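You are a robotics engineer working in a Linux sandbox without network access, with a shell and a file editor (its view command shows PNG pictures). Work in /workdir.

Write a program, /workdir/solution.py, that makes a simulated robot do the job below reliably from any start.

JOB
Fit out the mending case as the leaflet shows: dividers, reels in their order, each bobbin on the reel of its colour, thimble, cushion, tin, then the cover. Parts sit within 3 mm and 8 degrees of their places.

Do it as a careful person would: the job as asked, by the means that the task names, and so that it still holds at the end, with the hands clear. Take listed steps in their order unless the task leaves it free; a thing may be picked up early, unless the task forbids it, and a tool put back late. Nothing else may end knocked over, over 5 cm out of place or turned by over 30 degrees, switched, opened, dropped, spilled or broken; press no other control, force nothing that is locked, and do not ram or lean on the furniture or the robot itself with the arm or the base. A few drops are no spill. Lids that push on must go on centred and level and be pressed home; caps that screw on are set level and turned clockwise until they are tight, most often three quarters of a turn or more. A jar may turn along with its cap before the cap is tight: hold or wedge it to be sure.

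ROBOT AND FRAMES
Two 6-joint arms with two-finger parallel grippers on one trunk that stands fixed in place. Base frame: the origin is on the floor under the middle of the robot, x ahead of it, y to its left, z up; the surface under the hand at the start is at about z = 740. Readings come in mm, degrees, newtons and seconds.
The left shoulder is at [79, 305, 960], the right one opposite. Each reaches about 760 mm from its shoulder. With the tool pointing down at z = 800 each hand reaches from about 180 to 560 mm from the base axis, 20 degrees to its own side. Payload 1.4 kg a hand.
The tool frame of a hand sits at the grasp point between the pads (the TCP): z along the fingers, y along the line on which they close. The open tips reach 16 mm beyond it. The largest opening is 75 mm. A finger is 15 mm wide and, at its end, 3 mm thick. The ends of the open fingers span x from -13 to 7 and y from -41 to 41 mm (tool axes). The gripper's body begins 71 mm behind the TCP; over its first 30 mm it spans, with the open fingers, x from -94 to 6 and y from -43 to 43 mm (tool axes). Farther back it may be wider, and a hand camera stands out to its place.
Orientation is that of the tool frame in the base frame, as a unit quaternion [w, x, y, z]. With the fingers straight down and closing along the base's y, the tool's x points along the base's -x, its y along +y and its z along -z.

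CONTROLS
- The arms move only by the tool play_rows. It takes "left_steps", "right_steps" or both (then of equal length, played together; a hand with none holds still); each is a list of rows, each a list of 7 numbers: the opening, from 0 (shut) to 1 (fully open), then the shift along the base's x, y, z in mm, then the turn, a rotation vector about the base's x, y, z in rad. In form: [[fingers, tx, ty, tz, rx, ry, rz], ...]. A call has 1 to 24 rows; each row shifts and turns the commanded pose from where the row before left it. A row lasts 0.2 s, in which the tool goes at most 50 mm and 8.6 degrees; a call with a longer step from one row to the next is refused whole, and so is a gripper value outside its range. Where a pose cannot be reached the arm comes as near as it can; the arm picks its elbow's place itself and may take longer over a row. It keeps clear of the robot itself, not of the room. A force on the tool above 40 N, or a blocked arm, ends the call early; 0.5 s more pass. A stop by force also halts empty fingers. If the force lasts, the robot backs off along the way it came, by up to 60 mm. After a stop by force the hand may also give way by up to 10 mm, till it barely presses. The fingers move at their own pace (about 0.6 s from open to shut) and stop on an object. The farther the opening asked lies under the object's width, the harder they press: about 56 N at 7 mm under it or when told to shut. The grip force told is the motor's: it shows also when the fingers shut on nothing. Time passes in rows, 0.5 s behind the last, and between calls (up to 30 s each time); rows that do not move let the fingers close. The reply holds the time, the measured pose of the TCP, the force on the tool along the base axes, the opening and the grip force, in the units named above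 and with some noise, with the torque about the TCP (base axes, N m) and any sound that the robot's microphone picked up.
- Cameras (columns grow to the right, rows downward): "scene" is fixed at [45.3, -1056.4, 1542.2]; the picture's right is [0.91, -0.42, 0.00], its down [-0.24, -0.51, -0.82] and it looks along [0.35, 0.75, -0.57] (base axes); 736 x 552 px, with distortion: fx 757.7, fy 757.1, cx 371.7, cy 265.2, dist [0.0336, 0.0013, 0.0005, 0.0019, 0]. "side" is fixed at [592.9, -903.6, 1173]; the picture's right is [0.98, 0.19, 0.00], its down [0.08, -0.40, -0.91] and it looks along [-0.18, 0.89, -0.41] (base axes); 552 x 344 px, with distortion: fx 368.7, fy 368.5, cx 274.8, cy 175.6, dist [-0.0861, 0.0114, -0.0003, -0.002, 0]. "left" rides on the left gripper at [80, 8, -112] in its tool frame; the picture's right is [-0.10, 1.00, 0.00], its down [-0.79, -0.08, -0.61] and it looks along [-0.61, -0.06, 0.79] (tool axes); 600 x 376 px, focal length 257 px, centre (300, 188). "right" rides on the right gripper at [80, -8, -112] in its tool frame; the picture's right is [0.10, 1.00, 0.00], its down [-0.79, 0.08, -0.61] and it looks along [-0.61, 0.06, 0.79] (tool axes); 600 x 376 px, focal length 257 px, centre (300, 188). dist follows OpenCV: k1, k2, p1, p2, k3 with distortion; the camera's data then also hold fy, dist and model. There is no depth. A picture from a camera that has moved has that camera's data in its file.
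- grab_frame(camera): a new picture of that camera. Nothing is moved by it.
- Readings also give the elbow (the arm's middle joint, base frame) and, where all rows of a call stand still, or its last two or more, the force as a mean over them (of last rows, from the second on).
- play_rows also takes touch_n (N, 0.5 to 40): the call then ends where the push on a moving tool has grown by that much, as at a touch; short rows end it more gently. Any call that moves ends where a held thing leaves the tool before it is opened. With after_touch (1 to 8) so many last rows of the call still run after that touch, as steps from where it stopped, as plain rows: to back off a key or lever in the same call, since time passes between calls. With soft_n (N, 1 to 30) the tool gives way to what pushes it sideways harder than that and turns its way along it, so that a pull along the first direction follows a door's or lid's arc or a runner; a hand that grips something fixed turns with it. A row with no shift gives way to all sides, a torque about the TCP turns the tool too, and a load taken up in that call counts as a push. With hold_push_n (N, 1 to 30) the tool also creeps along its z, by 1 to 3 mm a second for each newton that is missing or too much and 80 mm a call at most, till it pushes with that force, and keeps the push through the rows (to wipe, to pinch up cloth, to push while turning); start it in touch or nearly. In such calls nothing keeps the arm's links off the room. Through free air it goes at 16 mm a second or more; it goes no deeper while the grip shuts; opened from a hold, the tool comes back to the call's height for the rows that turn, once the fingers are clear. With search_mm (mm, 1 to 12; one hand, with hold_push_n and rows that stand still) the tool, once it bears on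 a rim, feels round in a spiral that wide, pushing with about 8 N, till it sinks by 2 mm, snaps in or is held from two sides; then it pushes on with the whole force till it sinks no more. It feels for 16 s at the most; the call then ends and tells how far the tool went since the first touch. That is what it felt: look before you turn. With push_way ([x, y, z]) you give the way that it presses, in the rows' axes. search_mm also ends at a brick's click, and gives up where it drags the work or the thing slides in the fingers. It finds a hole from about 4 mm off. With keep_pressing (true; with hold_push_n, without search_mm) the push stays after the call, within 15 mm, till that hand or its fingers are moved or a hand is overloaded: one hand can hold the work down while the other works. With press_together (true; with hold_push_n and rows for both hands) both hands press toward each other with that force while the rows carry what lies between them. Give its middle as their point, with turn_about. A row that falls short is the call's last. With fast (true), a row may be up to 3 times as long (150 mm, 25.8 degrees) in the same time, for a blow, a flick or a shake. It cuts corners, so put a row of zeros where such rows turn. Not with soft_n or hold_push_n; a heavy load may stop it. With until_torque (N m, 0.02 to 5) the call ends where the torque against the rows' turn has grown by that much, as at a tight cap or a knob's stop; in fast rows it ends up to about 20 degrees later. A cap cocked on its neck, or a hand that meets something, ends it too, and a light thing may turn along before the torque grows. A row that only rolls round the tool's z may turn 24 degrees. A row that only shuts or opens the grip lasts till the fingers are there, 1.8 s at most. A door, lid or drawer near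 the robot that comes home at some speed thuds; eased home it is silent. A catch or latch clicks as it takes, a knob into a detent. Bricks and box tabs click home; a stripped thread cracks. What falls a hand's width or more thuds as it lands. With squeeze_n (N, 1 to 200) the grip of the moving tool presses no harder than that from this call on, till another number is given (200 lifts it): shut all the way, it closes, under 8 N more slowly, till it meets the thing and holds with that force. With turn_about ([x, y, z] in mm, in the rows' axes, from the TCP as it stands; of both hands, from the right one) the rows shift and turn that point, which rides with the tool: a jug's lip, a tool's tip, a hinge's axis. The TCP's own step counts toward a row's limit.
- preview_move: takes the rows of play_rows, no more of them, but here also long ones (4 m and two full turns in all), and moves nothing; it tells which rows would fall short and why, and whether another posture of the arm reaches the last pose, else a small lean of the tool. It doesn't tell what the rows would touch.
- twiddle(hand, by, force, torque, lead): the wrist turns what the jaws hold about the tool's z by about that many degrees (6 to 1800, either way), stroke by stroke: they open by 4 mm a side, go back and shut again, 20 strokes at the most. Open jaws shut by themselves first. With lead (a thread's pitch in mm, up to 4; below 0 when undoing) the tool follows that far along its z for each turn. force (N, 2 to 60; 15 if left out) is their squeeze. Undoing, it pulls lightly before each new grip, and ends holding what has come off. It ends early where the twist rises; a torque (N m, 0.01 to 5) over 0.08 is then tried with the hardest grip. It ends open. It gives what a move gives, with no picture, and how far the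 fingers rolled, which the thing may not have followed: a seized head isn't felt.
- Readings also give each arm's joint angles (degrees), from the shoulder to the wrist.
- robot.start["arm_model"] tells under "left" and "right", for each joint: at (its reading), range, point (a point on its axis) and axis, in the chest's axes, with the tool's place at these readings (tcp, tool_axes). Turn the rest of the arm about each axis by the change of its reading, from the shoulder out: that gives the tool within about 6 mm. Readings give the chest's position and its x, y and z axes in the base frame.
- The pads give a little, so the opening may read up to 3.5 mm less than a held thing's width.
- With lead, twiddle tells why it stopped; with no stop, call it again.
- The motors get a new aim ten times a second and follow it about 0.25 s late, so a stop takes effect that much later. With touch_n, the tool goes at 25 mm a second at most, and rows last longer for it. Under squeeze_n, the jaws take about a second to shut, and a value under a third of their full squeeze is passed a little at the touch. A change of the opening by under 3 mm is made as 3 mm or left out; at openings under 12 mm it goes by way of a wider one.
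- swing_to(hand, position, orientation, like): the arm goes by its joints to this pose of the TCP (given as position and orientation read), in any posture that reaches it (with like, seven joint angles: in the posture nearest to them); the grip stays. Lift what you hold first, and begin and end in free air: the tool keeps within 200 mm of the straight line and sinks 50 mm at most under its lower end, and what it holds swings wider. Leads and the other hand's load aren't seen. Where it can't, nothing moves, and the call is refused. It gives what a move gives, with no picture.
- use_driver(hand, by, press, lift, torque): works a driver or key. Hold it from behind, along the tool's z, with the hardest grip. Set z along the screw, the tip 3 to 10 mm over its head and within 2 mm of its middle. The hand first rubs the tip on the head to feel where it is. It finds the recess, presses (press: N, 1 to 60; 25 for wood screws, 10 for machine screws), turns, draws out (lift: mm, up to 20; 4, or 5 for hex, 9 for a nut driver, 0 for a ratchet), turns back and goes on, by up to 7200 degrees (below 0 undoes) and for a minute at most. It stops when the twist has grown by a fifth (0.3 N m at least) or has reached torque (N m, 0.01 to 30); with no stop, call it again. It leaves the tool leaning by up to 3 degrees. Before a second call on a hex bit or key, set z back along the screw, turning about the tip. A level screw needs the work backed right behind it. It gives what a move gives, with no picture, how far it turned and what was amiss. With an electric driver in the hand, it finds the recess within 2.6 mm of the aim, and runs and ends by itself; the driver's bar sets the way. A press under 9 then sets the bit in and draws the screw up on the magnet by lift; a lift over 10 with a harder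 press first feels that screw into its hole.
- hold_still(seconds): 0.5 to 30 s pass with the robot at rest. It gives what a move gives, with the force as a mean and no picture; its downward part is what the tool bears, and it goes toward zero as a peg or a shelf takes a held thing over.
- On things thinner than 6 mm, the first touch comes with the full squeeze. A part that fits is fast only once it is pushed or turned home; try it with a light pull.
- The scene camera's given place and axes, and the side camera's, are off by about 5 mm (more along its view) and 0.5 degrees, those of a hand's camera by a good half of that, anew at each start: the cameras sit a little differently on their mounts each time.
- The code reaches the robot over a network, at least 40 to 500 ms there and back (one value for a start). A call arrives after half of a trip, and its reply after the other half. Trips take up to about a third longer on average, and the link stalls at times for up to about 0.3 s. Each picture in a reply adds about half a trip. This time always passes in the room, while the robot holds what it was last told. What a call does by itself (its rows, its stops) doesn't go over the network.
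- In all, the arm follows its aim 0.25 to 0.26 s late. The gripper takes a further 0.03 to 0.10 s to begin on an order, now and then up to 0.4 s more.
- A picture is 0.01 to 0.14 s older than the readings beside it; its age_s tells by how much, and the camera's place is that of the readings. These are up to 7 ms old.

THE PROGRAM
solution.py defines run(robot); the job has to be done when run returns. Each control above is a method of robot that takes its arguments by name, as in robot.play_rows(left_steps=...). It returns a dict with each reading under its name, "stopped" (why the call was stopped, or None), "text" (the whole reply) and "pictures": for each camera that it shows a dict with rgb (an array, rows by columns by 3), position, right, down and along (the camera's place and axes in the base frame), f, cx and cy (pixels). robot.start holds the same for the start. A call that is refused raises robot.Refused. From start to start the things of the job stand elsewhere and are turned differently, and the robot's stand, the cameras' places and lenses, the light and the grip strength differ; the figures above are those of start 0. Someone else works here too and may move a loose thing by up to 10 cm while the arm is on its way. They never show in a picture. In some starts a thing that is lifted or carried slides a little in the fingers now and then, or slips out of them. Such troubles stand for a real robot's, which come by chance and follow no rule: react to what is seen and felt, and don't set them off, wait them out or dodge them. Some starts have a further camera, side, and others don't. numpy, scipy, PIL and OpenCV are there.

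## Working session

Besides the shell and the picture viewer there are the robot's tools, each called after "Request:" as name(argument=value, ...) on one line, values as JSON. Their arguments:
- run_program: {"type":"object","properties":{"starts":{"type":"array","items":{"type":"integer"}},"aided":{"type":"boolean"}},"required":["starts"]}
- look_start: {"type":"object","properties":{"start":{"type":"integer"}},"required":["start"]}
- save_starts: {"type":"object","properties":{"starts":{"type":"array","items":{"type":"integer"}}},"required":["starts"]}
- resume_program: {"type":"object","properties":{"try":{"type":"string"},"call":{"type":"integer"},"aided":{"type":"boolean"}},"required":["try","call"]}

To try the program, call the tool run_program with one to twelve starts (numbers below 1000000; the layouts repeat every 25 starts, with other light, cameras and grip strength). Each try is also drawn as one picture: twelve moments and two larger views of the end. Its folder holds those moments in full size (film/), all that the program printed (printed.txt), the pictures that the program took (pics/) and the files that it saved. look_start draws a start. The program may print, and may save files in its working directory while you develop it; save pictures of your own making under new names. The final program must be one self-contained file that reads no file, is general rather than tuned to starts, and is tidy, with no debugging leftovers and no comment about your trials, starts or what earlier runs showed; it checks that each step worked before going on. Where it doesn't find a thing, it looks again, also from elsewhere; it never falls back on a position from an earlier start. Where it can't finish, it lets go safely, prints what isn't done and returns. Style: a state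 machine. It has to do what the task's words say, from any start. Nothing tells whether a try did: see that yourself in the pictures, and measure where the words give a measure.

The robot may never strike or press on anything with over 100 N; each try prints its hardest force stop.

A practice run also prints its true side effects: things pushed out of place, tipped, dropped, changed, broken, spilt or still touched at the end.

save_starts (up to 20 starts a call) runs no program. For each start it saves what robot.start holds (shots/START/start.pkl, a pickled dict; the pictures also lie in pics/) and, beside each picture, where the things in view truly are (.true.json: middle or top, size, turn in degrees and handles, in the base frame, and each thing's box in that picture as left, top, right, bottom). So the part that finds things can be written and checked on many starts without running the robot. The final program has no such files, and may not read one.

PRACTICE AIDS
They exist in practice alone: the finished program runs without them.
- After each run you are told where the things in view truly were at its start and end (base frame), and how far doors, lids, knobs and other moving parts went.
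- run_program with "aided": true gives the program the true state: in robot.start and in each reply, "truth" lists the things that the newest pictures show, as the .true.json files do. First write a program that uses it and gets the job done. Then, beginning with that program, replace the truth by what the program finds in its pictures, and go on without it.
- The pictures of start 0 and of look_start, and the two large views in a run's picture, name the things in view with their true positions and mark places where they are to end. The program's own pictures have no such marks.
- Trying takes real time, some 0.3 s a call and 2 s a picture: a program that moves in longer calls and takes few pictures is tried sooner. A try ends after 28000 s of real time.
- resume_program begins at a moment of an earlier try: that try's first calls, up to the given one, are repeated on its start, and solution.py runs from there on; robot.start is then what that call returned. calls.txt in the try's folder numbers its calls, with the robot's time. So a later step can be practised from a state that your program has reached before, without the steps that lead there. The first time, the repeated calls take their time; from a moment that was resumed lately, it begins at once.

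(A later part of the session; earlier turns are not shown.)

```bash
cd /workdir/dev/src; cat 47_things* 50_arm*
```

```text
# ---------------------------------------------------------------- finding and following things

class Thing:
    """Something on the table. Its pose is None for as long as it hasn't been found."""

    model, solids, seat = None, (), None
    spread, least_support, least_count = (0.3, 0.3, 3, 6, 6, 1), 0.6, 30

    def __init__(self, name):
        self.name, self.pose = name, None

    def shape(self):
        return [] if self.pose is None else placed(self.solids, self.pose)

    def fit(self, picture, guess, others, reaches, spread=None):
        return Fit([picture], self.model, guess, spread or self.spread, reaches, others)

    def sound(self, fit, picture, others):
        """Whether the fit is good enough to be believed."""
        return fit.support > self.least_support and fit.count > self.least_count

    def follow(self, picture, others):
        """Measure it anew where it was, if it is still there."""
        for reaches in ((6, 3, 2), (16, 10, 6, 3, 2)):
            fit = self.fit(picture, self.pose, others, reaches)
            if self.sound(fit, picture, others):
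                self.pose = fit.pose
                return fit
        return None

    def find(self, pictures, others):
        """Look for it all over the pictures."""
        fits = []
        for guess in self.guesses(pictures, others):
            corners = apply(guess, np.concatenate([solid.corners for solid in self.solids]))
            views = sorted(pictures, key=lambda picture: norm(picture.eye - guess[:3, 3])
                           / (picture.pick(picture.open_view(others), corners).mean() + 0.01) ** 2)
            for picture in views[:3]:
                fit = self.fit(picture, guess, others, (16, 10, 6, 3, 2))
                if self.sound(fit, picture, others):
                    fits.append(fit)
        if fits:
            self.pose = max(fits, key=lambda fit: fit.count * fit.support ** 4).pose
        return bool(fits)


class Case(Thing):
    model = CASE
    solids = [Solid.box(*around_middle(131, 75), (0, RIM)),
              Solid.box((-93, 93), (30, 36), (0, SPINDLE_TOP))]
    spread, least_support, least_count = (1, 1, 3, 6, 6, 3), 0.68, 70

    def guesses(self, pictures, others):
        return either_way(find_rectangles(top_view(pictures, wood_map, 16, others), 133, 78))


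class Rack(Thing):
    model = RACK.joined(LONG_DIVIDER, pose(RACK_PLATE * EZ))
    for k in (1, 2, 3):
        model = model.joined(SHORT_DIVIDER, pose((0, -k * RACK_PITCH, RACK_PLATE)))
    solids = [Solid.box((-101, 101), (-141, 21), (0, RACK_PLATE + 6))]
    least_support, least_count = 0.55, 80

    def guesses(self, pictures, others):
        middles = find_rectangles(top_view(pictures, wood_map, 8, others), 102, 82)
        return [middle @ pose(60 * EY) for middle in either_way(middles)]


class Leaflet(Thing):
    solids = [Solid([(x, y, z) for x, z in ((-3, 0), (149, 268), (230, 0)) for y in (-218, 218)])]

    def find(self, pictures, others):
        view = top_view(pictures, paper_map, 0, others) * (GRID[..., 0] > 500)
        strips = find_rectangles(view, 9, 213, 1, np.arange(-15, 15.1, 1.5), open_behind=True)
        if strips:
            self.pose = strips[0] @ pose(-9 * EX)
        return bool(strips)


class Cover(Thing):
    model = COVER
    solids = [Solid.box(*around_middle(130, 74.5), (0, COVER_HEIGHT)),
              Solid.round(13, (COVER_HEIGHT, KNOB_TOP))]
    least_support, least_count = 0.25, 15

    def guesses(self, pictures, others):
        knobs = top_view(pictures, knob_map, KNOB_TOP - 8, others)
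        frames = [standing(*GRID[cell][:2], yaw)
                  for cell in peaks(knobs - 0.01, 4, 30) for yaw in range(0, 180, 2)]
        contrast = np.zeros(len(frames))
        for picture in pictures:
            tint = np.where(picture.open_view(others), picture.tint(1.5), np.nan)
            for k, frame in enumerate(frames):
                edges = COVER.edges_seen_from(apply(inv(frame), picture.eye))
                inner, outer = (picture.pick(tint, apply(frame, edges[:, 0] + way * edges[:, 2]))
                                for way in (7, -7))
                contrast[k] += np.nansum((inner - outer) * (np.abs(inner - outer) < 0.11))
        self.dbg = np.sort(contrast.reshape(-1, 90).max(1))[::-1], [knobs[c] for c in peaks(knobs, 3, 30)]
        return [frames[k] for k in np.argsort(-contrast)[:1]]

    def fit(self, picture, guess, others, reaches, spread=None):
        knob = Fit([picture.tinted(0.7, 6, 1.5)], KNOB, guess, (0.01, 0.01, 0.01, 6, 6, 0.5),
                   reaches, others, 0.05)
        spread = spread or (0.2, 0.2, 3, *[0.7 if knob.support > 0.35 else 5] * 2, 0.3)
        return Fit([picture.tinted(1.3, 15, 12)], COVER, knob.pose, spread,
                   np.maximum(reaches, 3), others, 0.03)


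class RoundPart(Thing):
    """A part that stands on a round foot; looks are the colours of its top and up its side."""

    spread, least_support, least_count = (0.2, 0.2, 0.01, 6, 6, 0.5), 0.5, 8

    def __init__(self, name, model, radius, height, top_colour, side_colours):
        super().__init__(name)
        self.model, self.radius, self.height = model, radius, height
        self.solids = [Solid.round(radius + 0.3, (0, height))]
        self.looks = [(top_colour, True, 0.55 * radius, (height,), range(0, 360, 60)),
                      (top_colour, False, radius + 5, (height,), range(100, 261, 40)),
                      (top_colour, False, radius + 6, (0,), range(-80, 81, 40)),
                      *((colour, True, 0.95 * radius, z, (-35, 0, 35)) for colour, z in side_colours)]

    def likeness(self, picture, places, others):
        """How well its colours are met at each of the places, and how well these are seen."""
        toward = unit((picture.eye - places) * (1, 1, 0))
        open_view = picture.open_view(others)
        slant = norm((picture.eye - places)[:, :2], axis=1) / (picture.eye[2] - places[:, 2])
        score, seen = 1.0, np.clip(slant / 0.1 - 1.5, 0, 1)
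        for colour, wanted, radius, heights, angles in self.looks:
            points = np.array([places + radius * toward @ turn(EZ, angle) + z * EZ
                               for z in heights for angle in angles])
            shown = picture.pick(open_view, points)
            met = shown & (picture.pick(picture.colours[colour], points) == wanted)
            score, seen = score * met.sum(0) / np.maximum(shown.sum(0), 1), seen * shown.mean(0)
        return score, seen

    def guesses(self, pictures, others):
        total = np.zeros((2, *GRID.shape[:2]))
        for picture in pictures:
            near = norm(GRID - picture.eye, axis=2) < 480
            near[near] = picture.pick(picture.open_view(others), GRID[near])
            score, seen = self.likeness(picture, GRID[near], others)
            total[:, near] += score * seen, seen
        self.dbg = total[0] / (total[1] + 0.4)
        return [pose(GRID[cell]) for cell in peaks(total[0] / (total[1] + 0.4) - 0.2, 2, 20)]

    def sound(self, fit, picture, others):
        score, seen = self.likeness(picture, fit.pose[None, :3, 3], others)
        return super().sound(fit, picture, others) and (score[0] > 0.3 or seen[0] < 0.2)


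def round_parts():
    threads = ("red", "blue", "green", "black")
    return [*(RoundPart(f"{c} cotton reel", REEL, 14.3, 38, "white", [(c, (8, 16, 24))]) for c in threads),
            RoundPart("pin cushion", CUSHION, 20.5, 36, "pink", [("wood", (5, 11))]),
            RoundPart("button tin", TIN, 17, 46, "shiny", [("yellow", (5, 32.5))]),
            *(RoundPart(f"{c} bobbin", BOBBIN, 10.3, 12, c, [(c, (5,))]) for c in threads),
            RoundPart("thimble", THIMBLE, 9, 23, "shiny", [("steel", (4, 10))])]
# ---------------------------------------------------------------- the arms

ROWS_PER_CALL, ROW_SHIFT, ROW_TURN = 24, 46.0, 8.0


class Setback(Exception):
    """A step did not go as planned."""


class Link:
    """The robot, with its newest readings."""

    def __init__(self, robot):
        self.robot, self.readings = robot, robot.start

    def call(self, control, **arguments):
        self.readings = getattr(self.robot, control)(**arguments)
        return self.readings


class Arm:
    """An arm with its gripper and camera. Poses are true ones unless they are called readings."""

    def __init__(self, link, side):
        self.link, self.side = link, side
        self.sign = 1 if side == "left" else -1
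        self.kinematics = Kinematics(self.sign)
        self.opening = FULL_OPENING
        self.load = np.zeros((0, 3))
        self.rest = pointing_down((250, 450 * self.sign, 950), 35 * self.sign)
        self.grey = None
        view = link.readings["pictures"][side]
        axes = Rotation.from_matrix(np.transpose([view["right"], view["down"], view["along"]]))
        self.mount = inv(self.reading) @ pose(view["position"], axes.as_matrix())

    def sensed(self, name):
        return np.array(self.link.readings[f"{self.side}_{name}"], float)

    @property
    def reading(self):
        w, x, y, z = self.sensed("orientation")
        return pose(self.sensed("position"), Rotation.from_quat([x, y, z, w]).as_matrix())

    @property
    def tool(self):
        return self.kinematics.truth_for(self.reading)

    @property
    def width(self):
        return float(self.sensed("width"))

    def find_fingers(self, view):
        """Set the camera's place on the hand by where it sees the open fingers."""
        picture = Picture(view, self.mount, np.median(view["rgb"][60:150], (0, 1)), [])
        fit = Fit([picture], finger_outline(), np.eye(4), (0.2, 0.2, 0.2, 3, 3, 3), (10, 6, 3, 2))
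        if fit.support > 0.6:
            self.mount = inv(fit.pose) @ self.mount
        return fit.support > 0.6

    def look(self):
        self.link.call("hold_still", seconds=0.5)
        view = self.link.robot.grab_frame(camera=self.side)["pictures"][self.side]
        tool, (joints, _) = self.tool, self.kinematics.inverse(self.reading)
        if self.grey is None:
            self.grey = table_grey(Picture(view, tool @ self.mount, 1.0, []))
        hand = placed(hand_solids(self.width), tool)
        return Picture(view, tool @ self.mount, self.grey, hand, joints)

    def play(self, steps, **options):
        """Play steps (turn in degrees, shift); False if something stopped the arm."""
        rows = [[self.opening / FULL_OPENING, *step[3:].tolist(), *np.radians(step[:3]).tolist()]
                for step in np.atleast_2d(steps)]
        for first in range(0, len(rows), ROWS_PER_CALL):
            options[f"{self.side}_steps"] = rows[first:first + ROWS_PER_CALL]
            if self.link.call("play_rows", **options)["stopped"]:
                return False
        return True

    def follow(self, readings, **options):
        readings = np.concatenate([[self.reading], readings])
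        return self.play(difference(readings[:-1], readings[1:]), **options)

    def glide(self, target, step=ROW_SHIFT, **options):
        """Go straight to the target, in steps no longer than that."""
        way = difference(self.tool, target)
        count = int(max(norm(way[3:]) / step, norm(way[:3]) / ROW_TURN * 1.1)) + 1
        path = straight(self.tool, target, count)
        return self.follow(self.kinematics.reading_for(path), **options)

    def arc(self, start, end):
        """The readings on the way from one pose to another with every joint turning evenly."""
        ends = self.kinematics.reading_for(np.array([start, end]))
        (first, last), _ = self.kinematics.inverse(ends)
        for count in itertools.count(1):
            path = self.kinematics.forward(np.linspace(first, last, count + 1))
            steps = difference(path[:-1], path[1:])
            if (norm(steps[:, 3:], axis=1).max() < ROW_SHIFT
                    and norm(steps[:, :3], axis=1).max() < ROW_TURN):
                return path[1:]

    def room(self, tools, obstacles, opening=None):
        """How much room the hand and its load have at each of these poses."""
        points = hand_points(self.opening if opening is None else opening)
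        return clearance(tools, np.concatenate([points, self.load]), obstacles)

    def raised(self, tool, rise):
        """The pose so much higher, and nearer to the shoulder where the reach demands it."""
        inward = unit((self.kinematics.shoulder - tool[:3, 3]) * (1, 1, 0))
        poses = shifted(tool, rise * EZ + np.outer(np.arange(0, rise + 1, 5), inward))
        return poses[np.argmax(np.minimum(self.kinematics.slack(poses), 0))]

    def route(self, target, obstacles):
        """The readings on the lowest way to the target that keeps clear of the obstacles."""
        start = self.tool
        needed = min(18, *(self.room([start, target], obstacles) - 1.5))
        middle = pointing_down((330, 230 * self.sign, 940), 0, 10)
        rises = sorted(itertools.product(range(0, 151, 30), repeat=2), key=sum)
        for by_way_of, (first, last) in itertools.product(([], [middle]), rises):
            stops = [self.raised(start, first), *by_way_of, self.raised(target, last)]
            legs = [self.arc(*pair) for pair in itertools.pairwise(stops)]
            if first:
                legs.insert(0, self.kinematics.reading_for(straight(start, stops[0], first // 30)))
            if last:
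                legs.append(self.kinematics.reading_for(straight(stops[-1], target, last // 30)))
            path = np.concatenate(legs)
            tools = np.concatenate([[start], self.kinematics.truth_for(path)])
            if all(self.room(straight(a, b, 3), obstacles).min() >= needed
                   for a, b in itertools.pairwise(tools)):
                return path
        raise Setback(f"the {self.side} hand has no free way")

    def travel(self, target, obstacles):
        if not self.follow(self.route(target, obstacles)):
            raise Setback(f"the {self.side} hand was stopped on its way")

    def viewpoint(self, point, obstacles, swivel=0.0, tilt=0.0, distance=260.0):
        """The pose nearest to the wished one that shows the point above the fingertips."""
        wishes = np.array(list(itertools.product(range(-30, 31, 15), range(-10, 46, 5),
                                                 range(0, 301, 20))))
        wishes = wishes[np.argsort(np.abs(wishes - (0, tilt, 0)) @ (0.7, 1, 0.3), kind="stable")]
        yaws = bearing(point - self.kinematics.shoulder) + swivel + wishes[:, 0]
        ahead = self.mount[:3, 3] + np.outer(distance + wishes[:, 2], turn(EY, -15) @ EZ)
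        tools = pointing_down(point, yaws, wishes[:, 1]) @ pose(-ahead)
        for tool in tools[self.kinematics.slack(tools) > 3]:
            if self.room(tool, obstacles)[0] > 20:
                return tool
        raise Setback(f"the {self.side} hand has nowhere to look from")

    def settle(self, target, shift=0.4, twist=0.25, tries=5):
        """Make up for the joints' friction until the tool is that near the target."""
        for _ in range(tries):
            off = difference(self.tool, target)
            if norm(off[3:]) < shift and norm(off[:3]) < twist:
                return True
            self.glide(target, 10)
        return False

    def set_jaws(self, opening, **options):
        self.opening = float(np.clip(opening, 0, FULL_OPENING))
        self.play(np.zeros(6), **options)
```

```bash
cd /workdir/dev; cat lib.py rec.py exp1.py exp2.py ds.py t26.py view.py
```

```text
import glob as _g,os as _o
for _f in sorted(_g.glob('/workdir/dev/src/*.py')): exec(compile(open(_f).read(),_f,'exec'))
import pickle
from view import sheet,load
np.set_printoptions(precision=2,suppress=True,linewidth=200)
def campose(p):
    R=np.array([p['right'],p['down'],p['along']]).T
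    return pose(p['position'],Rotation.from_matrix(R).as_matrix())
def overlay(pic,items,scale=2,box=None,gain=110):
    """items: (model,frame,colour[,others])"""
    if box is None: box=(0,0,*pic.size)
    x0,y0,x1,y1=[int(v) for v in box]; x0=max(x0,0); y0=max(y0,0)
    img=cv2.resize(np.clip(pic.rgb[y0:y1,x0:x1]*gain,0,255).astype(np.uint8),None,fx=scale,fy=scale,interpolation=cv2.INTER_CUBIC)
    for model,frame,col,*o in items:
        if isinstance(model,np.ndarray): P=apply(frame,model)
        else:
            e=model.edges_seen_from(apply(inv(frame),pic.eye)); P=apply(frame,e[:,0]); P=P[pic.shows(P,*o)]
        for u in (pic.project(P)-[x0,y0]+.5)*scale-.5:
            if np.abs(u).max()<1e4: cv2.circle(img,(int(u[0]*16),int(u[1]*16)),14,col,-1,cv2.LINE_AA,4)
    return img
def around(pic,point,r=45):
    u=pic.project(np.array(point,float)); u=np.clip(u,r,pic.size-r); return (*(u-r),*(u+r))
def param_fit(builder,G,keys,obs,reaches=(4,3,2,2,1.5),faint=.05,prior=.02):
    """obs: list of [pictures, pose, spread]; edges index must be stable under parameter changes"""
    G=dict(G); G0=dict(G)
    for reach in reaches:
        m=builder(G); data=[]
        for o in obs:
            o.append(o[1]) if len(o)==3 else None
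            o[1]=Fit(o[0],m,o[1],o[2],(reach,),faint=faint).pose
            d=[]
            for p in o[0]:
                eye=apply(inv(o[1]),p.eye); e=m.edges_seen_from(eye); e=e[p.shows(apply(o[1],e[:,0]))]
                if not len(e): continue
                u,n,s,_=find_edges(p,e,o[1],reach); k=s>faint/2
                dP=[]
                for key in keys:
                    g=dict(G); g[key]+=.01; m2=builder(g); m2.solids=[]; e2=m2.edges_seen_from(eye)
                    j=np.argmin(norm(e[:,None,0]-e2[None,:,0],axis=2)+norm(e[:,None,2]-e2[None,:,2],axis=2),1); x=(e2[j,0]-e[:,0])/.01; x[norm(x,axis=1)>5]=0; dP.append(x[k])
                d.append((p,e[k,0],u[k],n[k],np.minimum(1,s[k]/3/faint),np.array(dP)))
            data.append(d)
        def f(v):
            r=[(np.array([G[k]-G0[k] for k in keys])+v[:len(keys)])*prior]
            for i,(o,d) in enumerate(zip(obs,data)):
                T=o[1]@from_twist(v[len(keys)+6*i:][:6]); r.append(.3*to_twist(inv(o[3])@T)/o[2])
                for p,P,u,n,w,dP in d: r.append(((p.project(apply(T,P+np.tensordot(v[:len(keys)],dP,1)))-u)*n).sum(1)*w)
            return np.concatenate(r)
        s=least_squares(f,np.zeros(len(keys)+6*len(obs)),loss='cauchy',f_scale=max(.4,reach/5),x_scale='jac',max_nfev=12)
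        for k,x in zip(keys,s.x): G[k]+=x
        for i,o in enumerate(obs): o[1]=o[1]@from_twist(s.x[len(keys)+6*i:][:6])
    print('median',np.median(np.abs(s.fun)).round(3),{k:round(float(G[k]),2) for k in keys})
    return G
"""dev recorder / replayer"""
import pickle,os,glob,time,cv2,numpy as np
class Recorder:
    def __init__(s,robot,first=0):
        s._r=robot; s.start=robot.start; s.Refused=robot.Refused; s.n=first; s._f=open('calls.pkl','wb'); s._put('start',{},robot.start); s.truth=robot.start.get('truth')
    def _put(s,name,kw,r):
        r=dict(r)
        if r.get('pictures'): r['pictures']={c:{**p,'rgb':cv2.imencode('.png',np.asarray(p['rgb']),[cv2.IMWRITE_PNG_COMPRESSION,1])[1]} for c,p in r['pictures'].items()}
        pickle.dump((s.n,name,kw,r),s._f); s._f.flush()
    def __getattr__(s,name):
        if name.startswith('_'): raise AttributeError(name)
        def f(**kw):
            s.n+=1
            try: r=getattr(s._r,name)(**kw)
            except s.Refused as e: s._put(name,kw,{'refused':str(e)}); raise
            s._put(name,kw,r)
            if r.get('truth'): s.truth=r['truth']
            return r
        return f
def rundir(run): return glob.glob(f'/workdir/runs/{int(run):03d}_*')[0] if str(run).isdigit() else '/workdir/runs/'+run
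def calls(run):
    out=[]
    with open(rundir(run)+'/calls.pkl','rb') as f:
        while True:
            try: out.append(pickle.load(f))
            except (EOFError,pickle.UnpicklingError): return out
def decode(r):
    r=dict(r)
    if r.get('pictures'): r['pictures']={c:{**p,'rgb':cv2.imdecode(p['rgb'],1)} for c,p in r['pictures'].items()}
    return r
class End(BaseException): pass
class Replay:
    class Refused(Exception): pass
    def __init__(s,run,stop=10**9,after=None):
        s.c=calls(run); s.i=0 if after is None else after-s.c[0][0]; s.start=decode(s.c[s.i][3]); s.n=s.c[s.i][0]; s.stop=stop; s.truth=s.start.get('truth')
    def __getattr__(s,name):
        if name.startswith('_'): raise AttributeError(name)
        def f(**kw):
            s.i+=1
            if s.i>=len(s.c) or s.c[s.i][0]>s.stop: raise End('end')
            s.n,nm,k,r=s.c[s.i]
            if nm!=name: raise End(f'diverged at {s.n}: wanted {name}, logged {nm}')
            if 'refused' in r: raise s.Refused(r['refused'])
            if r.get('truth'): s.truth=r['truth']
            return decode(r)
        return f
from lib import *
from rec import Recorder
class X:
    def __init__(s,robot,first=0):
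        s.robot=Recorder(robot,first); s.link=Link(s.robot); s.f=open('log.txt','w')
    def log(s,*a): print(s.robot.n,*a,file=s.f,flush=True)
    def begin(s):
        s.L,s.R=Arm(s.link,'left'),Arm(s.link,'right')
        for a in(s.L,s.R): s.log(a.find_fingers(s.robot.start['pictures'][a.side]))
        s.T=s.robot.start['truth']; c=[t for t in s.T if t['name']=='mending case'][0]; s.case=standing(*c['centre'][:2],c['yaw']); s.c0=s.case
        s.cal=Calibration([s.L,s.R]); s.cal.new_landmark(s.case)
        s.park(s.L)
        for a in(s.R,s.L):
            az=bearing(s.case[:3,3]-a.kinematics.shoulder)
            for k,(yaw,back,z,tilt) in enumerate([(az,30,900,5),(az+60,0,880,0),(az-60,0,880,0),(az-30,90,900,20),(az+30,60,860,20),(az,0,850,10)]):
                P=pointing_down(s.case[:3,3]*(1,1,0)+z*EZ-back*turn(EZ,yaw)@EX,yaw,tilt)
                while a.kinematics.slack(P)<0: P=shifted(P,-10*turn(EZ,az)@EX)
                a.swing(P); p=a.look()
                f=Fit([p],CASE,s.case,[3,3,3,15,15,10],(25,20,12,8,4,2)); s.log(a.side,f.support,f.count,difference(s.case,f.pose))
                if f.support>.75: s.cal.add(0,a,p,f); s.cal.solve(); s.case=standing(*s.cal.landmarks[0])
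            s.park(a)
    def park(s,a):
        if a.tool[2,3]<850: a.glide(shifted(a.tool,(870-a.tool[2,3])*EZ))
        a.swing(pointing_down((240,440*a.sign,950),30*a.sign))
    def truth(s,name,k=0):
        t=[t for t in s.T if t['name']==name][k]
        return s.case@inv(s.c0)@standing(*t['centre'][:2],t['yaw'],t['foot_top_z'][0])
    def save(s,name):
        d={k:v for k,v in s.__dict__.items() if k not in('robot','f')}; r=s.link.robot; s.link.robot=None; d['n']=s.robot.n
        pickle.dump(d,open(name+'.ck','wb')); s.link.robot=r; s.log('CHECKPOINT',name)
    def restore(s,path):
        d=pickle.load(open(path,'rb')); s.robot.n=d.pop('n'); s.__dict__.update(d); s.link.robot=s.robot
    def st(s,a,tag,ref=None):
        s.log(tag,(a.tool[:3,3] if ref is None else difference(ref,a.tool)),'F',a.sensed('ft_force'),'w',a.width,s.link.readings['stopped'] or '')
def run(robot):
    x=X(robot); x.begin(); x.save('cal')
    a=x.R
    for P in (pointing_down((380,-330,790),0),pointing_down((560,-260,790),5,20)):
        a.swing(shifted(P,80*EZ)); a.set_jaws(20); a.glide(P); x.st(a,'arrive',P)
        for k in range(2): x.link.call('hold_still',seconds=.5); x.st(a,'still',P)
        for k in range(4): a.glide(P); x.st(a,'settle',P)
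        for d in ([.5,0,0],[.5,0,0],[-.5,0,0],[-.5,0,0],[0,.5,0],[0,.5,0],[0,-.5,0],[0,-.5,0]): a.play(np.r_[0,0,0,d]); x.st(a,f'step {d}',P)
        for k in range(3): a.play([np.r_[0,0,0,0,0,-2.5]]*2); x.st(a,'down5',P)
        a.play([np.r_[0,0,0,0,0,-2]]*14,touch_n=3); x.st(a,'touch3'); x.log(x.link.readings['text'][:400])
        a.play([np.r_[0,0,0,0,0,-1]]*8,touch_n=5); x.st(a,'touch5')
        for k in range(4): a.play(np.r_[0,0,0,0,0,-1.5]); x.st(a,'press')
        for k in range(8): a.play(np.r_[0,0,0,0,0,1.5]); x.st(a,'unpress')
        a.glide(shifted(P,80*EZ))
    a.set_jaws(75); x.park(a)
from exp1 import *
ROBOT=[Solid.box((-200,168),(-435,435),(785,852)),*(Solid.round(55,(850,1000),(60,y)) for y in(-300,300))]
UNKNOWN=[*ROBOT,Solid.box((150,1000),(-700,700),(700,830)),Solid.box((0,400),(-700,700),(0,400)).at(pose((575,0,TABLE),turn(EY,30)))]
def run(robot):
    x=X(robot); x.L,x.R=Arm(x.link,'left'),Arm(x.link,'right'); arms=(x.L,x.R); x.T=robot.start.get('truth')
    for a in arms: x.log(a.find_fingers(robot.start['pictures'][a.side]))
    x.cal=Calibration(list(arms)); x.case=None; x.pics=[]
    def look(a,tag):
        p=a.look(); x.pics.append((x.robot.n,a.side,tag)); return p
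    x.L.travel(x.L.rest,UNKNOWN)
    for a in(x.R,x.L):
        a.travel(a.viewpoint(np.array([520,0,TABLE]),UNKNOWN,0,10,340),UNKNOWN)
        for k,view in enumerate([None,(0,5,260),(55,0,260),(25,25,280),(-25,25,280),(-55,0,260),(0,30,380)]):
            if view: a.travel(a.viewpoint(x.case[:3,3],UNKNOWN,*view),UNKNOWN)
            p=look(a,'cal'); t=time.process_time(); f=None
            if k>1:
                f=Fit([p],CASE,x.case,[1,1,1,5,5,4],(12,8,4,2))
                if f.support<.7 or f.count<80: x.log('lost',f.support,f.count); f=None
            f=f or find_case(p,CASE,3 if k<2 else 1)
            if f is None: x.log(a.side,'none'); continue
            if x.case is None or norm(difference(x.case,f.pose)[3:5])>(40 if k==0 else 15): mark=x.cal.new_landmark(f.pose); x.log('new landmark',f.pose[:3,3],yaw_of(f.pose))
            else: x.log(a.side,round(f.support,2),f.count,difference(x.case,f.pose))
            x.cal.add(mark,a,p,f); x.cal.solve(); x.case=standing(*x.cal.landmarks[mark])
        for i,px in enumerate((660,480,300)):
            for py in (100,290,480)[::(-1)**i]:
                a.travel(a.viewpoint(np.array([px,py*a.sign,TABLE]),UNKNOWN,0,(15,5,0)[i],280),UNKNOWN); look(a,'survey')
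        a.travel(a.rest,UNKNOWN)
    x.log(x.cal.landmarks,'cpu',time.process_time()); x.save('survey')
import time
"""survey dataset from run 9"""
from lib import *
from rec import *
from lay2 import truth
import exp1
STARTS=(0,1,6,8,11,13,17)
class FakeLink: pass
def dataset(st):
    d=pickle.load(open(f'/workdir/runs/009_start{st}/survey.ck','rb')); C={c[0]:c for c in calls(f'009_start{st}')}; P=[]
    for n,side,tag in d['pics']:
        a=d['L' if side=='left' else 'R']; a.link.readings=C[n-1][3]; v=decode(C[n][3])['pictures'][side]; T=a.tool
        p=Picture(v,T@a.mount,a.grey,placed(hand_solids(a.width),T)); p.side=side; p.tag=tag; P.append(p)
    T=truth(st); c=[t for t in T if t['name']=='mending case'][0]; M=d['case']@inv(standing(*c['centre'][:2],c['yaw']))
    return P,d['case'],[(t['name'],M@standing(*t['centre'][:2],t['yaw'],t['foot_top_z'][0])) for t in T],d
from ds import *
import time,sys
ims=[]
for st in STARTS:
    P,case,T,d=dataset(st); t=time.time()
    things=[Case('mending case'),Leaflet('leaflet'),Rack('rack'),*round_parts(),Cover('cover')]; out=[]
    for th in things:
        others=[s for o in things if o is not th and not isinstance(o,Cover) for s in o.shape()]
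        ok=th.find(P,others); F=[F for n,F in T if n==(th.name if th.name!='rack' else 'long divider')]
        if isinstance(th,Cover): out.append(str(th.dbg[0])+str(np.array(th.dbg[1])*100))
        if not ok: out.append(f'{th.name} MISSING'); continue
        e=norm(th.pose[:2,3]-F[0][:2,3]) if F else None
        if isinstance(th,RoundPart):
            pk=[round(float(th.dbg[c]),2) for c in peaks(th.dbg,2,20)]; out+=[f'{th.name[:7]} {e:.1f} {pk}'] if e>9 or pk[0]<.7 or (pk+[0])[1]>.4 else []
        else: out.append(f'{th.name} {th.pose[:2,3].round()} {yaw_of(th.pose):.1f}'+(f' e{e:.1f} {wrap(yaw_of(th.pose)-yaw_of(F[0])):.1f}' if F else ''))
    print(st,round(time.time()-t,1),'; '.join(out))
    v=np.dstack([top_view(P,lambda p:p.smooth[...,k]) for k in range(3)]); v=np.ascontiguousarray(np.clip(v*110,0,255).astype(np.uint8))
    for th in things:
        for s in th.shape():
            c=s.corners[s.corners[:,2]<TABLE+3] if isinstance(th,Leaflet) else s.corners
            cv2.polylines(v,[cv2.convexHull((((c[:,:2]-GRID[0,0,:2])/CELL)[:,::-1]*16).astype(np.int32))],True,(0,255,255),1,cv2.LINE_AA,4)
    ims.append(v[::-1,::-1])
sheet(ims,'a',3)
import pickle,sys,cv2,numpy as np
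def sheet(ims,name,cols=3,scale=1.0,labels=None):
    ims=[cv2.resize(i,None,fx=scale,fy=scale,interpolation=cv2.INTER_CUBIC if scale>1 else cv2.INTER_AREA) if scale!=1 else i.copy() for i in ims]
    h=max(i.shape[0] for i in ims); w=max(i.shape[1] for i in ims)
    rows=(len(ims)+cols-1)//cols
    W=np.zeros((rows*h,min(cols,len(ims))*w,3),np.uint8)
    for k,i in enumerate(ims):
        if i.ndim==2: i=np.dstack([i]*3)
        i=np.ascontiguousarray(i)
        if labels is not None: cv2.putText(i,str(labels[k]),(4,16),0,0.5,(255,255,0),1,cv2.LINE_AA)
        y,x=(k//cols)*h,(k%cols)*w
        W[y:y+i.shape[0],x:x+i.shape[1]]=i
    cv2.imwrite('/workdir/v/'+name+'.png',W[...,::-1])
def load(run):
    import glob
    return pickle.load(open(glob.glob(f'/workdir/runs/{int(run):03d}_*/shots.pkl')[0],'rb'))
if __name__=='__main__':
    S=load(sys.argv[1]); idx=eval(sys.argv[2])
    sheet([S[i]['pic']['rgb'] for i in idx],'a',int(sys.argv[3]) if len(sys.argv)>3 else 3,float(sys.argv[4]) if len(sys.argv)>4 else 1,[f"{i} {S[i]['tag']}" for i in idx])
```

```bash
cd /workdir/dev; cat exp3.py exp4.py exp6.py exp7.py exp8.py exp9.py lay2.py pics.py
```

```text
from exp2 import *
class Y(X):
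    def begin(x):
        robot=x.robot
        x.L,x.R=Arm(x.link,'left'),Arm(x.link,'right'); arms=(x.L,x.R); x.T=robot.start.get('truth')
        c=[t for t in x.T if t['name']=='mending case'][0]; x.c0=standing(*c['centre'][:2],c['yaw'])
        for a in arms: x.log(a.find_fingers(robot.start['pictures'][a.side]))
        x.cal=Calibration(list(arms)); x.case=None
        x.L.travel(x.L.rest,UNKNOWN)
        for a in(x.R,x.L):
            for k,view in enumerate([(0,10,340),(0,5,260),(55,0,260),(25,25,280),(-25,25,280),(-55,0,260),(0,30,380)]):
                a.travel(a.viewpoint((x.c0 if x.case is None else x.case)[:3,3],UNKNOWN,*view),UNKNOWN)
                p=a.look(); f=None
                if k>1:
                    f=Fit([p],CASE,x.case,[1,1,1,5,5,4],(12,8,4,2))
                    if f.support<.7 or f.count<80: x.log('lost',f.support,f.count); f=None
                f=f or find_case(p,CASE,3 if k<2 else 1)
                if f is None: x.log(a.side,'none'); continue
                if x.case is None or norm(difference(x.case,f.pose)[3:5])>(40 if k==0 else 15): x.mark=x.cal.new_landmark(f.pose); x.log('new landmark',f.pose[:3,3],yaw_of(f.pose))
                x.cal.add(x.mark,a,p,f); x.cal.solve(); x.case=standing(*x.cal.landmarks[x.mark])
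            a.travel(a.rest,UNKNOWN)
        x.c1=x.case
    def truth(s,name,k=0):
        t=[t for t in s.T if t['name']==name][k]
        return s.c1@inv(s.c0)@standing(*t['centre'][:2],t['yaw'],t['foot_top_z'][0])
    def seecase(x,a,p=None,others=()):
        p=p or a.look(); f=Fit([p],CASE,x.case,[1,1,2,5,5,3],(12,8,4,2),others)
        if f.support<.6:
            g=find_case(p,CASE,1); x.log('refind',g and g.support); f=g or f
        x.log('case',round(f.support,2),int(f.count),to_twist(inv(x.case)@f.pose)); return f
def run(robot):
    x=Y(robot); x.restore('/workdir/runs/010_start24/cal.ck')
    a=x.R
    grip=pointing_down((30,-67,16+FINGERTIP),0,10)
    P=x.case@grip; x.log('slack',a.kinematics.slack(P))
    grip=max((pointing_down((30,-67,16+FINGERTIP),y,t) for y in(0,180) for t in(-15,0,15)),key=lambda g:a.kinematics.slack(x.case@g)); P=x.case@grip; x.log(grip,a.kinematics.slack(P))
    a.set_jaws(24); a.travel(shifted(P,60*EZ),ROBOT); f=x.seecase(a); x.case=levelled(f.pose); P=x.case@grip
    a.glide(shifted(P,25*EZ)); a.settle(shifted(P,25*EZ),1,.5);  f=x.seecase(a); x.case=levelled(f.pose); P=x.case@grip
    a.glide(P,10); a.settle(P,1,.5); x.st(a,'down',P); x.seecase(a)
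    a.set_jaws(0); x.st(a,'shut',P); x.seecase(a)
    goal=standing(425,-32,-90)
    for q in straight(x.case,goal,3):
        a.glide(q@grip,15); x.st(a,'drag',q@grip); x.case=q; x.seecase(a)
    a.set_jaws(20); x.seecase(a); a.glide(shifted(a.tool,70*EZ)); x.case=levelled(x.seecase(a).pose); a.travel(a.rest,ROBOT); x.save('drag')
from exp3 import *
def hold(x,a,model,grip,spread,p):
    f=Fit([p],model,a.tool@inv(grip),spread,(4,2,2)); x.log('held',round(f.support,2),int(f.count),to_twist(grip@inv(a.tool)@f.pose)); return f
def run(robot):
    x=Y(robot); x.restore('/workdir/runs/011_start24/drag.ck')
    a=x.L; D=x.truth('long divider'); grip=pointing_down((0,0,8+FINGERTIP),0,15)
    a.set_jaws(24); a.travel(shifted(D@grip,70*EZ),ROBOT)
    for h in(25,0):
        p=a.look(); f=Fit([p],LONG_DIVIDER,D,[.3,.3,3,5,5,1],(10,6,3,2)); x.log('div',f.support,f.count,to_twist(inv(D)@f.pose)); D=f.pose
        P=shifted(D@grip,h*EZ); a.glide(P,20); a.settle(P,.7,.3); x.st(a,'at',P)
    p=a.look(); hold(x,a,LONG_DIVIDER,grip,[.3,1,1,3,2,1],p)
    a.set_jaws(0); x.st(a,'shut',P); p=a.look(); hold(x,a,LONG_DIVIDER,grip,[.3,1,1,3,2,1],p)
    a.glide(shifted(P,30*EZ),10); x.st(a,'up'); a.glide(shifted(P,80*EZ)); p=a.look(); f=hold(x,a,LONG_DIVIDER,grip,[.3,1,1,3,2,1],p)
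    G=x.case@pose((0,0,FLOOR))@grip; x.log('slack',a.kinematics.slack(G))
    a.travel(shifted(G,80*EZ),ROBOT); p=a.look(); x.case=x.seecase(a,p).pose
    G=x.case@pose((0,0,FLOOR))@grip; a.glide(shifted(G,32*EZ),15); a.settle(shifted(G,32*EZ)); p=a.look(); x.case=x.seecase(a,p).pose;  f=hold(x,a,LONG_DIVIDER,grip,[.3,1,1,3,2,1],p)
    x.R.set_jaws(75); x.R.travel(pointing_down((410,-215,810),80,35),ROBOT); x.R.look()
    x.grip=grip; x.save('over')
from exp5 import *
def loop(a,target,size=1.0):
    """back off in every joint, then come again with the correction"""
    K=a.kinematics; here=a.reading; q,_=K.inverse(here); goal=K.reading_for(target)
    up=K.inverse(shifted(here,10*size*EZ))[0]-q
    away=np.array([.6*a.sign,0,0,0,1.5,1.5])*size; away[1:4]=np.where(up[1:4]<0,-1,1)*np.maximum(np.abs(up[1:4]),np.array([.7,1.2,1.6])*size)
    T=K.forward(q+away)@inv(K.forward(q))@here
    a.follow([T,T,*straight(T,goal,2)])
def pick(x,a,name,model,height,width,yaw,tilt):
    D=x.truth(name); D=standing(*D[:2,3],yaw)
    grip=pointing_down((0,0,height),0,tilt)@pose((-1,0,-12))
    a.set_jaws(min(75,width+20)); a.travel(shifted(D@grip,70*EZ),ROBOT)
    for h in(30,0):
        p=a.look(); f=Fit([p],model,D,[.2,.2,.01,5,5,.5],(12,8,4,2)); x.log(name,round(f.support,2),f.count,to_twist(inv(D)@f.pose)); D=f.pose
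        P=shifted(D@grip,h*EZ); a.glide(P,20); x.st(a,'at',P)
    a.settle(P,1,.5,2); x.st(a,'at',P); a.look()
    a.set_jaws(0,squeeze_n=25); x.st(a,'shut',P); x.grip=inv(D)@a.tool; x.grip[1,3]=0
    a.glide(shifted(P,80*EZ),20); p=a.look(); f=Fit([p],model,a.tool@inv(x.grip),[.3,1,.01,2,2,1],(6,3,2)); x.log('held',f.support,f.count,to_twist(x.grip@inv(a.tool)@f.pose))
    x.grip=inv(f.pose)@a.tool
def rel2(x,a,model,seat,tag,others=()):
    p=a.look(); H=a.tool@inv(x.grip); c=Fit([p],CASE,x.case,[1,1,2,5,5,3],(8,4,2),[Solid.round(15,(0,38)).at(H),*others]); 
    h=Fit([p],model,H,[.3,1,.01,2,2,1],(4,2,2)); x.case=c.pose
    x.log(tag,round(c.support,2),round(h.support,2),'rel',to_twist(inv(c.pose@seat)@h.pose),'inhand',to_twist(inv(H)@h.pose))
    return c.pose,h.pose
def run(robot):
    x=Y(robot); x.restore('/workdir/runs/013_start24/long.ck')
    x.L.travel(x.L.rest,ROBOT); a=x.R; a.glide(shifted(a.tool,70*EZ))
    pick(x,a,'green cotton reel',REEL,22,29,20,15)
    seat=pose((30,33,FLOOR),turn(EZ,125)); G=x.case@seat@pose(75*EZ)@x.grip; x.log('slack',a.kinematics.slack(G)); a.travel(G,ROBOT)
    c,h=rel2(x,a,REEL,seat,'over'); x.save('reel')
    rng=np.random.default_rng(0)
    for size in(1,1,1,.6,.6,.6):
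        G=c@seat@pose((*rng.uniform(-4,4,2),62))@x.grip; a.glide(G,10); x.st(a,f'glide {size}',G)
        for k in range(3): loop(a,G,size); x.st(a,'loop',G)
    for d in((0,0),(1.2,0),(0,1.2),(-2,0),(0,-2),(3,0),(0,3)):
        c,h=rel2(x,a,REEL,seat,f'--- {d}')
        G=c@seat@pose((*d,58))@inv(h)@a.tool; a.glide(G,10); loop(a,G); loop(a,G)
        c,h=rel2(x,a,REEL,seat,'hover'); T=a.tool
        a.play([[0,0,0,0,0,-2.5]]*4+[[0]*6]); x.st(a,'down10',T)
        c,h=rel2(x,a,REEL,seat,'low')
        a.glide(shifted(T,5*EZ),4)
from exp6 import *
def run(robot):
    x=Y(robot); x.restore('/workdir/runs/013_start24/long.ck')
    a=x.L; x.R.glide(shifted(x.R.tool,70*EZ)); x.R.travel(x.R.rest,ROBOT); a.set_jaws(75)
    C=x.c1@inv(x.c0)@standing(643,347,175); K=C[:3,3]+73*EZ; az=bearing(K-a.kinematics.shoulder); x.pics=[]
    for P in (a.viewpoint(C[:3,3],UNKNOWN,0,20,280),a.viewpoint(C[:3,3],UNKNOWN,-40,20,280),pointing_down(K+(-60,0,50),az,30),pointing_down(K+(-50,0,30),az,50),pointing_down(K+(-45,0,15),az,62),pointing_down(K+(0,0,45),az,35)):
        a.travel(P,ROBOT); p=a.look(); f=Fit([p.tinted()],COVER,C,[.2,.2,2,5,5,.5],(8,4,3)); x.log(f.support,f.count,to_twist(inv(C)@f.pose)); x.pics.append(p)
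    x.C=C; x.save('cover')
from exp7 import *
def knobpic(p):
    q=p.tinted(); q.smear=p.smear; r,g,_=cv2.split(np.maximum(p.smooth,.05)); q.smooth=cv2.merge([5*np.clip(np.log(g/r),0,.3)]*3); return q
def seecover(x,p,C,spread,tag):
    k=Fit([knobpic(p)],KNOB,C,[.01,.01,.01,4,4,.5],(8,4,3),faint=.05)
    f=Fit([p.tinted()],COVER,k.pose,spread,(8,4,3),faint=.03); x.log(tag,'knob',round(k.support,2),to_twist(inv(C)@k.pose)[3:],'cover',round(f.support,2),to_twist(inv(C)@f.pose)); return f.pose
def run(robot):
    x=Y(robot); x.restore('/workdir/runs/015_start24/cover.ck'); a=x.L; C=x.C; x.pics=[]
    grip=inv(C)@pointing_down(C[:3,3]+75*EZ,5,32)@pose((-1,0,-10)); a.set_jaws(50)
    for h in(25,0):
        p=a.look(); C=seecover(x,p,C,[.2,.2,2,.5,.5,.3],'table'); P=shifted(C@grip,h*EZ); a.glide(P,15); x.st(a,'at',P)
    p=a.look(); C=seecover(x,p,C,[.2,.2,2,.5,.5,.3],'table'); x.pics.append((p,C))
    a.set_jaws(0); x.st(a,'shut',P); x.grip=inv(C)@a.tool
    a.glide(shifted(P,30*EZ),8); x.st(a,'up'); p=a.look(); H=seecover(x,p,a.tool@inv(x.grip),[1,1,1,1,1,1],'held'); x.pics.append((p,H))
    a.glide(shifted(P,(-30,0,95)),20); p=a.look(); H=seecover(x,p,a.tool@inv(x.grip),[1,1,1,1,1,1],'held'); x.pics.append((p,H))
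    seat=max((pose((0,0,FLOOR),turn(EZ,y)) for y in(0,180)),key=lambda s:a.kinematics.slack(x.case@s@x.grip)); G=x.case@seat@x.grip; x.log('slack',a.kinematics.slack(G))
    a.follow(a.arc(a.tool,shifted(G,85*EZ))); p=a.look(); x.case=x.seecase(a,p).pose; H=seecover(x,p,a.tool@inv(x.grip),[1,1,1,1,1,1],'held'); x.pics.append((p,H))
    G=x.case@seat@x.grip; a.glide(shifted(G,32*EZ),12); p=a.look(); x.case=x.seecase(a,p).pose; H=seecover(x,p,a.tool@inv(x.grip),[1,1,1,1,1,1],'held'); x.pics.append((p,H))
    x.seat=seat; x.save('over')
    for d in((0,0,0),(0,0,1),(0,0,-1),(0,0,2),(0,0,-2),(3,0,0),(-3,0,0),(0,3,0),(0,-3,0)):
        G=x.case@seat@standing(*d,28)@x.grip; a.glide(G,10); a.settle(G,1.2,.4,3); T=a.tool; x.log('---',d,to_twist(inv(x.case@seat)@T@inv(x.grip)))
        a.play([[0,0,0,0,0,-3]]*4+[[0]*6]); x.st(a,'down12',T); a.glide(shifted(T,5*EZ),5); x.case=x.seecase(a).pose
    G=x.case@seat@standing(0,0,0,28)@x.grip; a.glide(G,10); a.settle(G,1.2,.4,3)
    for k in range(6): a.play([[0,0,0,0,0,-3]]*2+[[0]*6]); x.st(a,'down',x.case@seat@x.grip)
    a.glide(shifted(a.tool,3*EZ)); a.set_jaws(45); a.glide(shifted(a.tool,50*EZ),20); p=a.look(); x.pics.append((p,x.case@seat)); a.travel(a.rest,ROBOT); x.save('on')
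from exp8 import *
def run(robot):
    x=Y(robot); x.restore('/workdir/runs/013_start24/long.ck'); x.pics=[]
    a=x.R; x.L.travel(x.L.rest,ROBOT); a.glide(shifted(a.tool,70*EZ)); a.set_jaws(30)
    for tilt,z in((50,26),(60,48),(75,82)):
        P=pointing_down((620,-530,TABLE+z),-22,tilt); a.travel(shifted(P,70*EZ),ROBOT); a.glide(P,15); 
        for k in range(14):
            a.play([[0,0,0,0,0,-1.5]]*2); T=a.tool; x.log(tilt,'tcp z',round(T[2,3]-TABLE,1),'tilt',round(180-lean_of(T),1),'corner',round(apply(T,(96.6,0,-99.2))[2]-TABLE,1),round(apply(T,(110.6,0,-117.4))[2]-TABLE,1),'tip',round(apply(T,(6,0,16))[2]-TABLE,1),a.sensed('ft_force'),a.sensed('wrist_torque'))
            if abs(a.sensed('ft_force')[2])>13: break
        a.glide(shifted(P,70*EZ))
    a.travel(pointing_down((480,-40,900),0,0),ROBOT); x.L.set_jaws(75)
    x.L.travel(pointing_down((440,140,1000),-90,48),ROBOT); x.pics.append((x.L.look(),a.tool)); x.save('cam')
import json,numpy as np
def truth(s):
    T={}
    for c in ('scene','side','left','right'):
        try: d=json.load(open(f'/workdir/shots/{s}/pics/000_{c}.true.json'))
        except FileNotFoundError: continue
        for t in (d if isinstance(d,list) else d.get('things',d)):
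            T[(t['name'],*np.round(t['centre'][:2]))]=t
    return list(T.values())
if __name__=='__main__':
    print(truth(0)[0])
    for s in range(25):
        T=truth(s); c=[t for t in T if t['name']=='mending case'][0]; l=[t for t in T if t['name']=='long divider']
        near=[(t['name'][:8],*[int(v) for v in t['centre'][:2]]) for t in T if 'divider' not in t['name'] and 'case' not in t['name'] and t['centre'][1]>-130]
        print(s,len(T),[int(v) for v in c['centre'][:2]],int(c['yaw']),'| rack',[(int(t['centre'][0]),int(t['centre'][1]),int(t['yaw'])) for t in l],near)
import sys,glob,cv2
from view import sheet
from rec import rundir
d=rundir(sys.argv[1]); want=eval(sys.argv[2]); fs=sorted(glob.glob(d+'/pics/*.png'),key=lambda f:int(f.split('/')[-1].split('_')[0]))
fs=[f for f in fs if int(f.split('/')[-1].split('_')[0]) in want]
box=eval(sys.argv[5]) if len(sys.argv)>5 else (0,0,600,290)
sheet([cv2.imread(f)[box[1]:box[3],box[0]:box[2],::-1] for f in fs],'a',int(sys.argv[3]) if len(sys.argv)>3 else 3,float(sys.argv[4]) if len(sys.argv)>4 else 1,[f.split('/')[-1][:-4] for f in fs])
```

```bash
cd /workdir/dev; time python t26.py
```

```text
0 22.5 mending case [574. -54.] 177.8 e0.1 -0.1; leaflet [ 745. -149.] -4.5; rack [491. 297.] -76.0 e1.6 0.2; [20.62  2.04  0.86  0.6 ][4.87 4.63 2.44]; cover [670. 280.] 65.8
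1 23.1 mending case [503.  20.] 94.9 e0.3 0.0; leaflet [ 772. -143.] -4.5; rack [469. 340.] -90.2 e0.6 -0.1; button  3.6 [0.46, 0.15]; black b 3.3 [0.8, 0.55]; [26.14  2.05  1.04  0.24][5.09 2.84 2.82]; cover [720. 352.] 140.8
6 21.9 mending case [531. 122.] 5.1 e1.3 0.2; leaflet [715.  12.] 0.0; rack [527. 335.] -108.6 e2.2 0.5; red cot 3.4 [0.67, 0.06]; button  1.5 [0.57, 0.2]; black b 1.8 [0.92, 0.43]; [21.89  6.57  2.3   0.48][4.83 2.99 2.12]; cover MISSING
8 22.6 mending case [619. 121.] 2.3 e0.6 -0.0; leaflet [823. -18.] -3.0; rack [511. 355.] -96.6 e3.4 0.1; pin cus 0.4 [0.9, 0.44]; button  1.6 [0.69, 0.14]; black b 0.7 [0.86, 0.43]; thimble 2.5 [0.63, 0.35]; [28.31  1.56  0.92  0.47][4.22 3.69 2.65]; cover [725. 405.] 127.8
11 22.6 mending case [618. -10.] 97.0 e0.1 0.1; leaflet [ 766. -127.] 4.5; rack [501. 316.] -95.1 e0.7 -0.1; black b 4.7 [0.84, 0.71]; [32.74  1.91  1.74  1.53][5.07 2.63 2.44]; cover [728. 277.] 151.3
13 22.8 mending case [482. 116.] -3.6 e1.0 -0.0; leaflet [718.  90.] 0.0; rack [471. 479.] -85.6 e6.6 -1.0; button  3.4 [0.38, 0.24]; [15.44  7.53  1.41  1.29][4.9  4.75 2.91]; cover [656. 424.] -178.6
17 21.7 mending case [690. -46.] 81.4 e0.3 0.2; leaflet [ 841. -177.] 0.0; rack [595. 299.] -123.6 e4.1 -0.8; black b 3.1 [0.83, 0.46]; thimble 6.7 [0.66, 0.29]; [20.56  2.57 -0.01 -1.48][4.64 2.36 2.31]; cover [800. 283.] 70.7
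real	2m49.793s
user	3m25.485s
sys	0m1.583s
```

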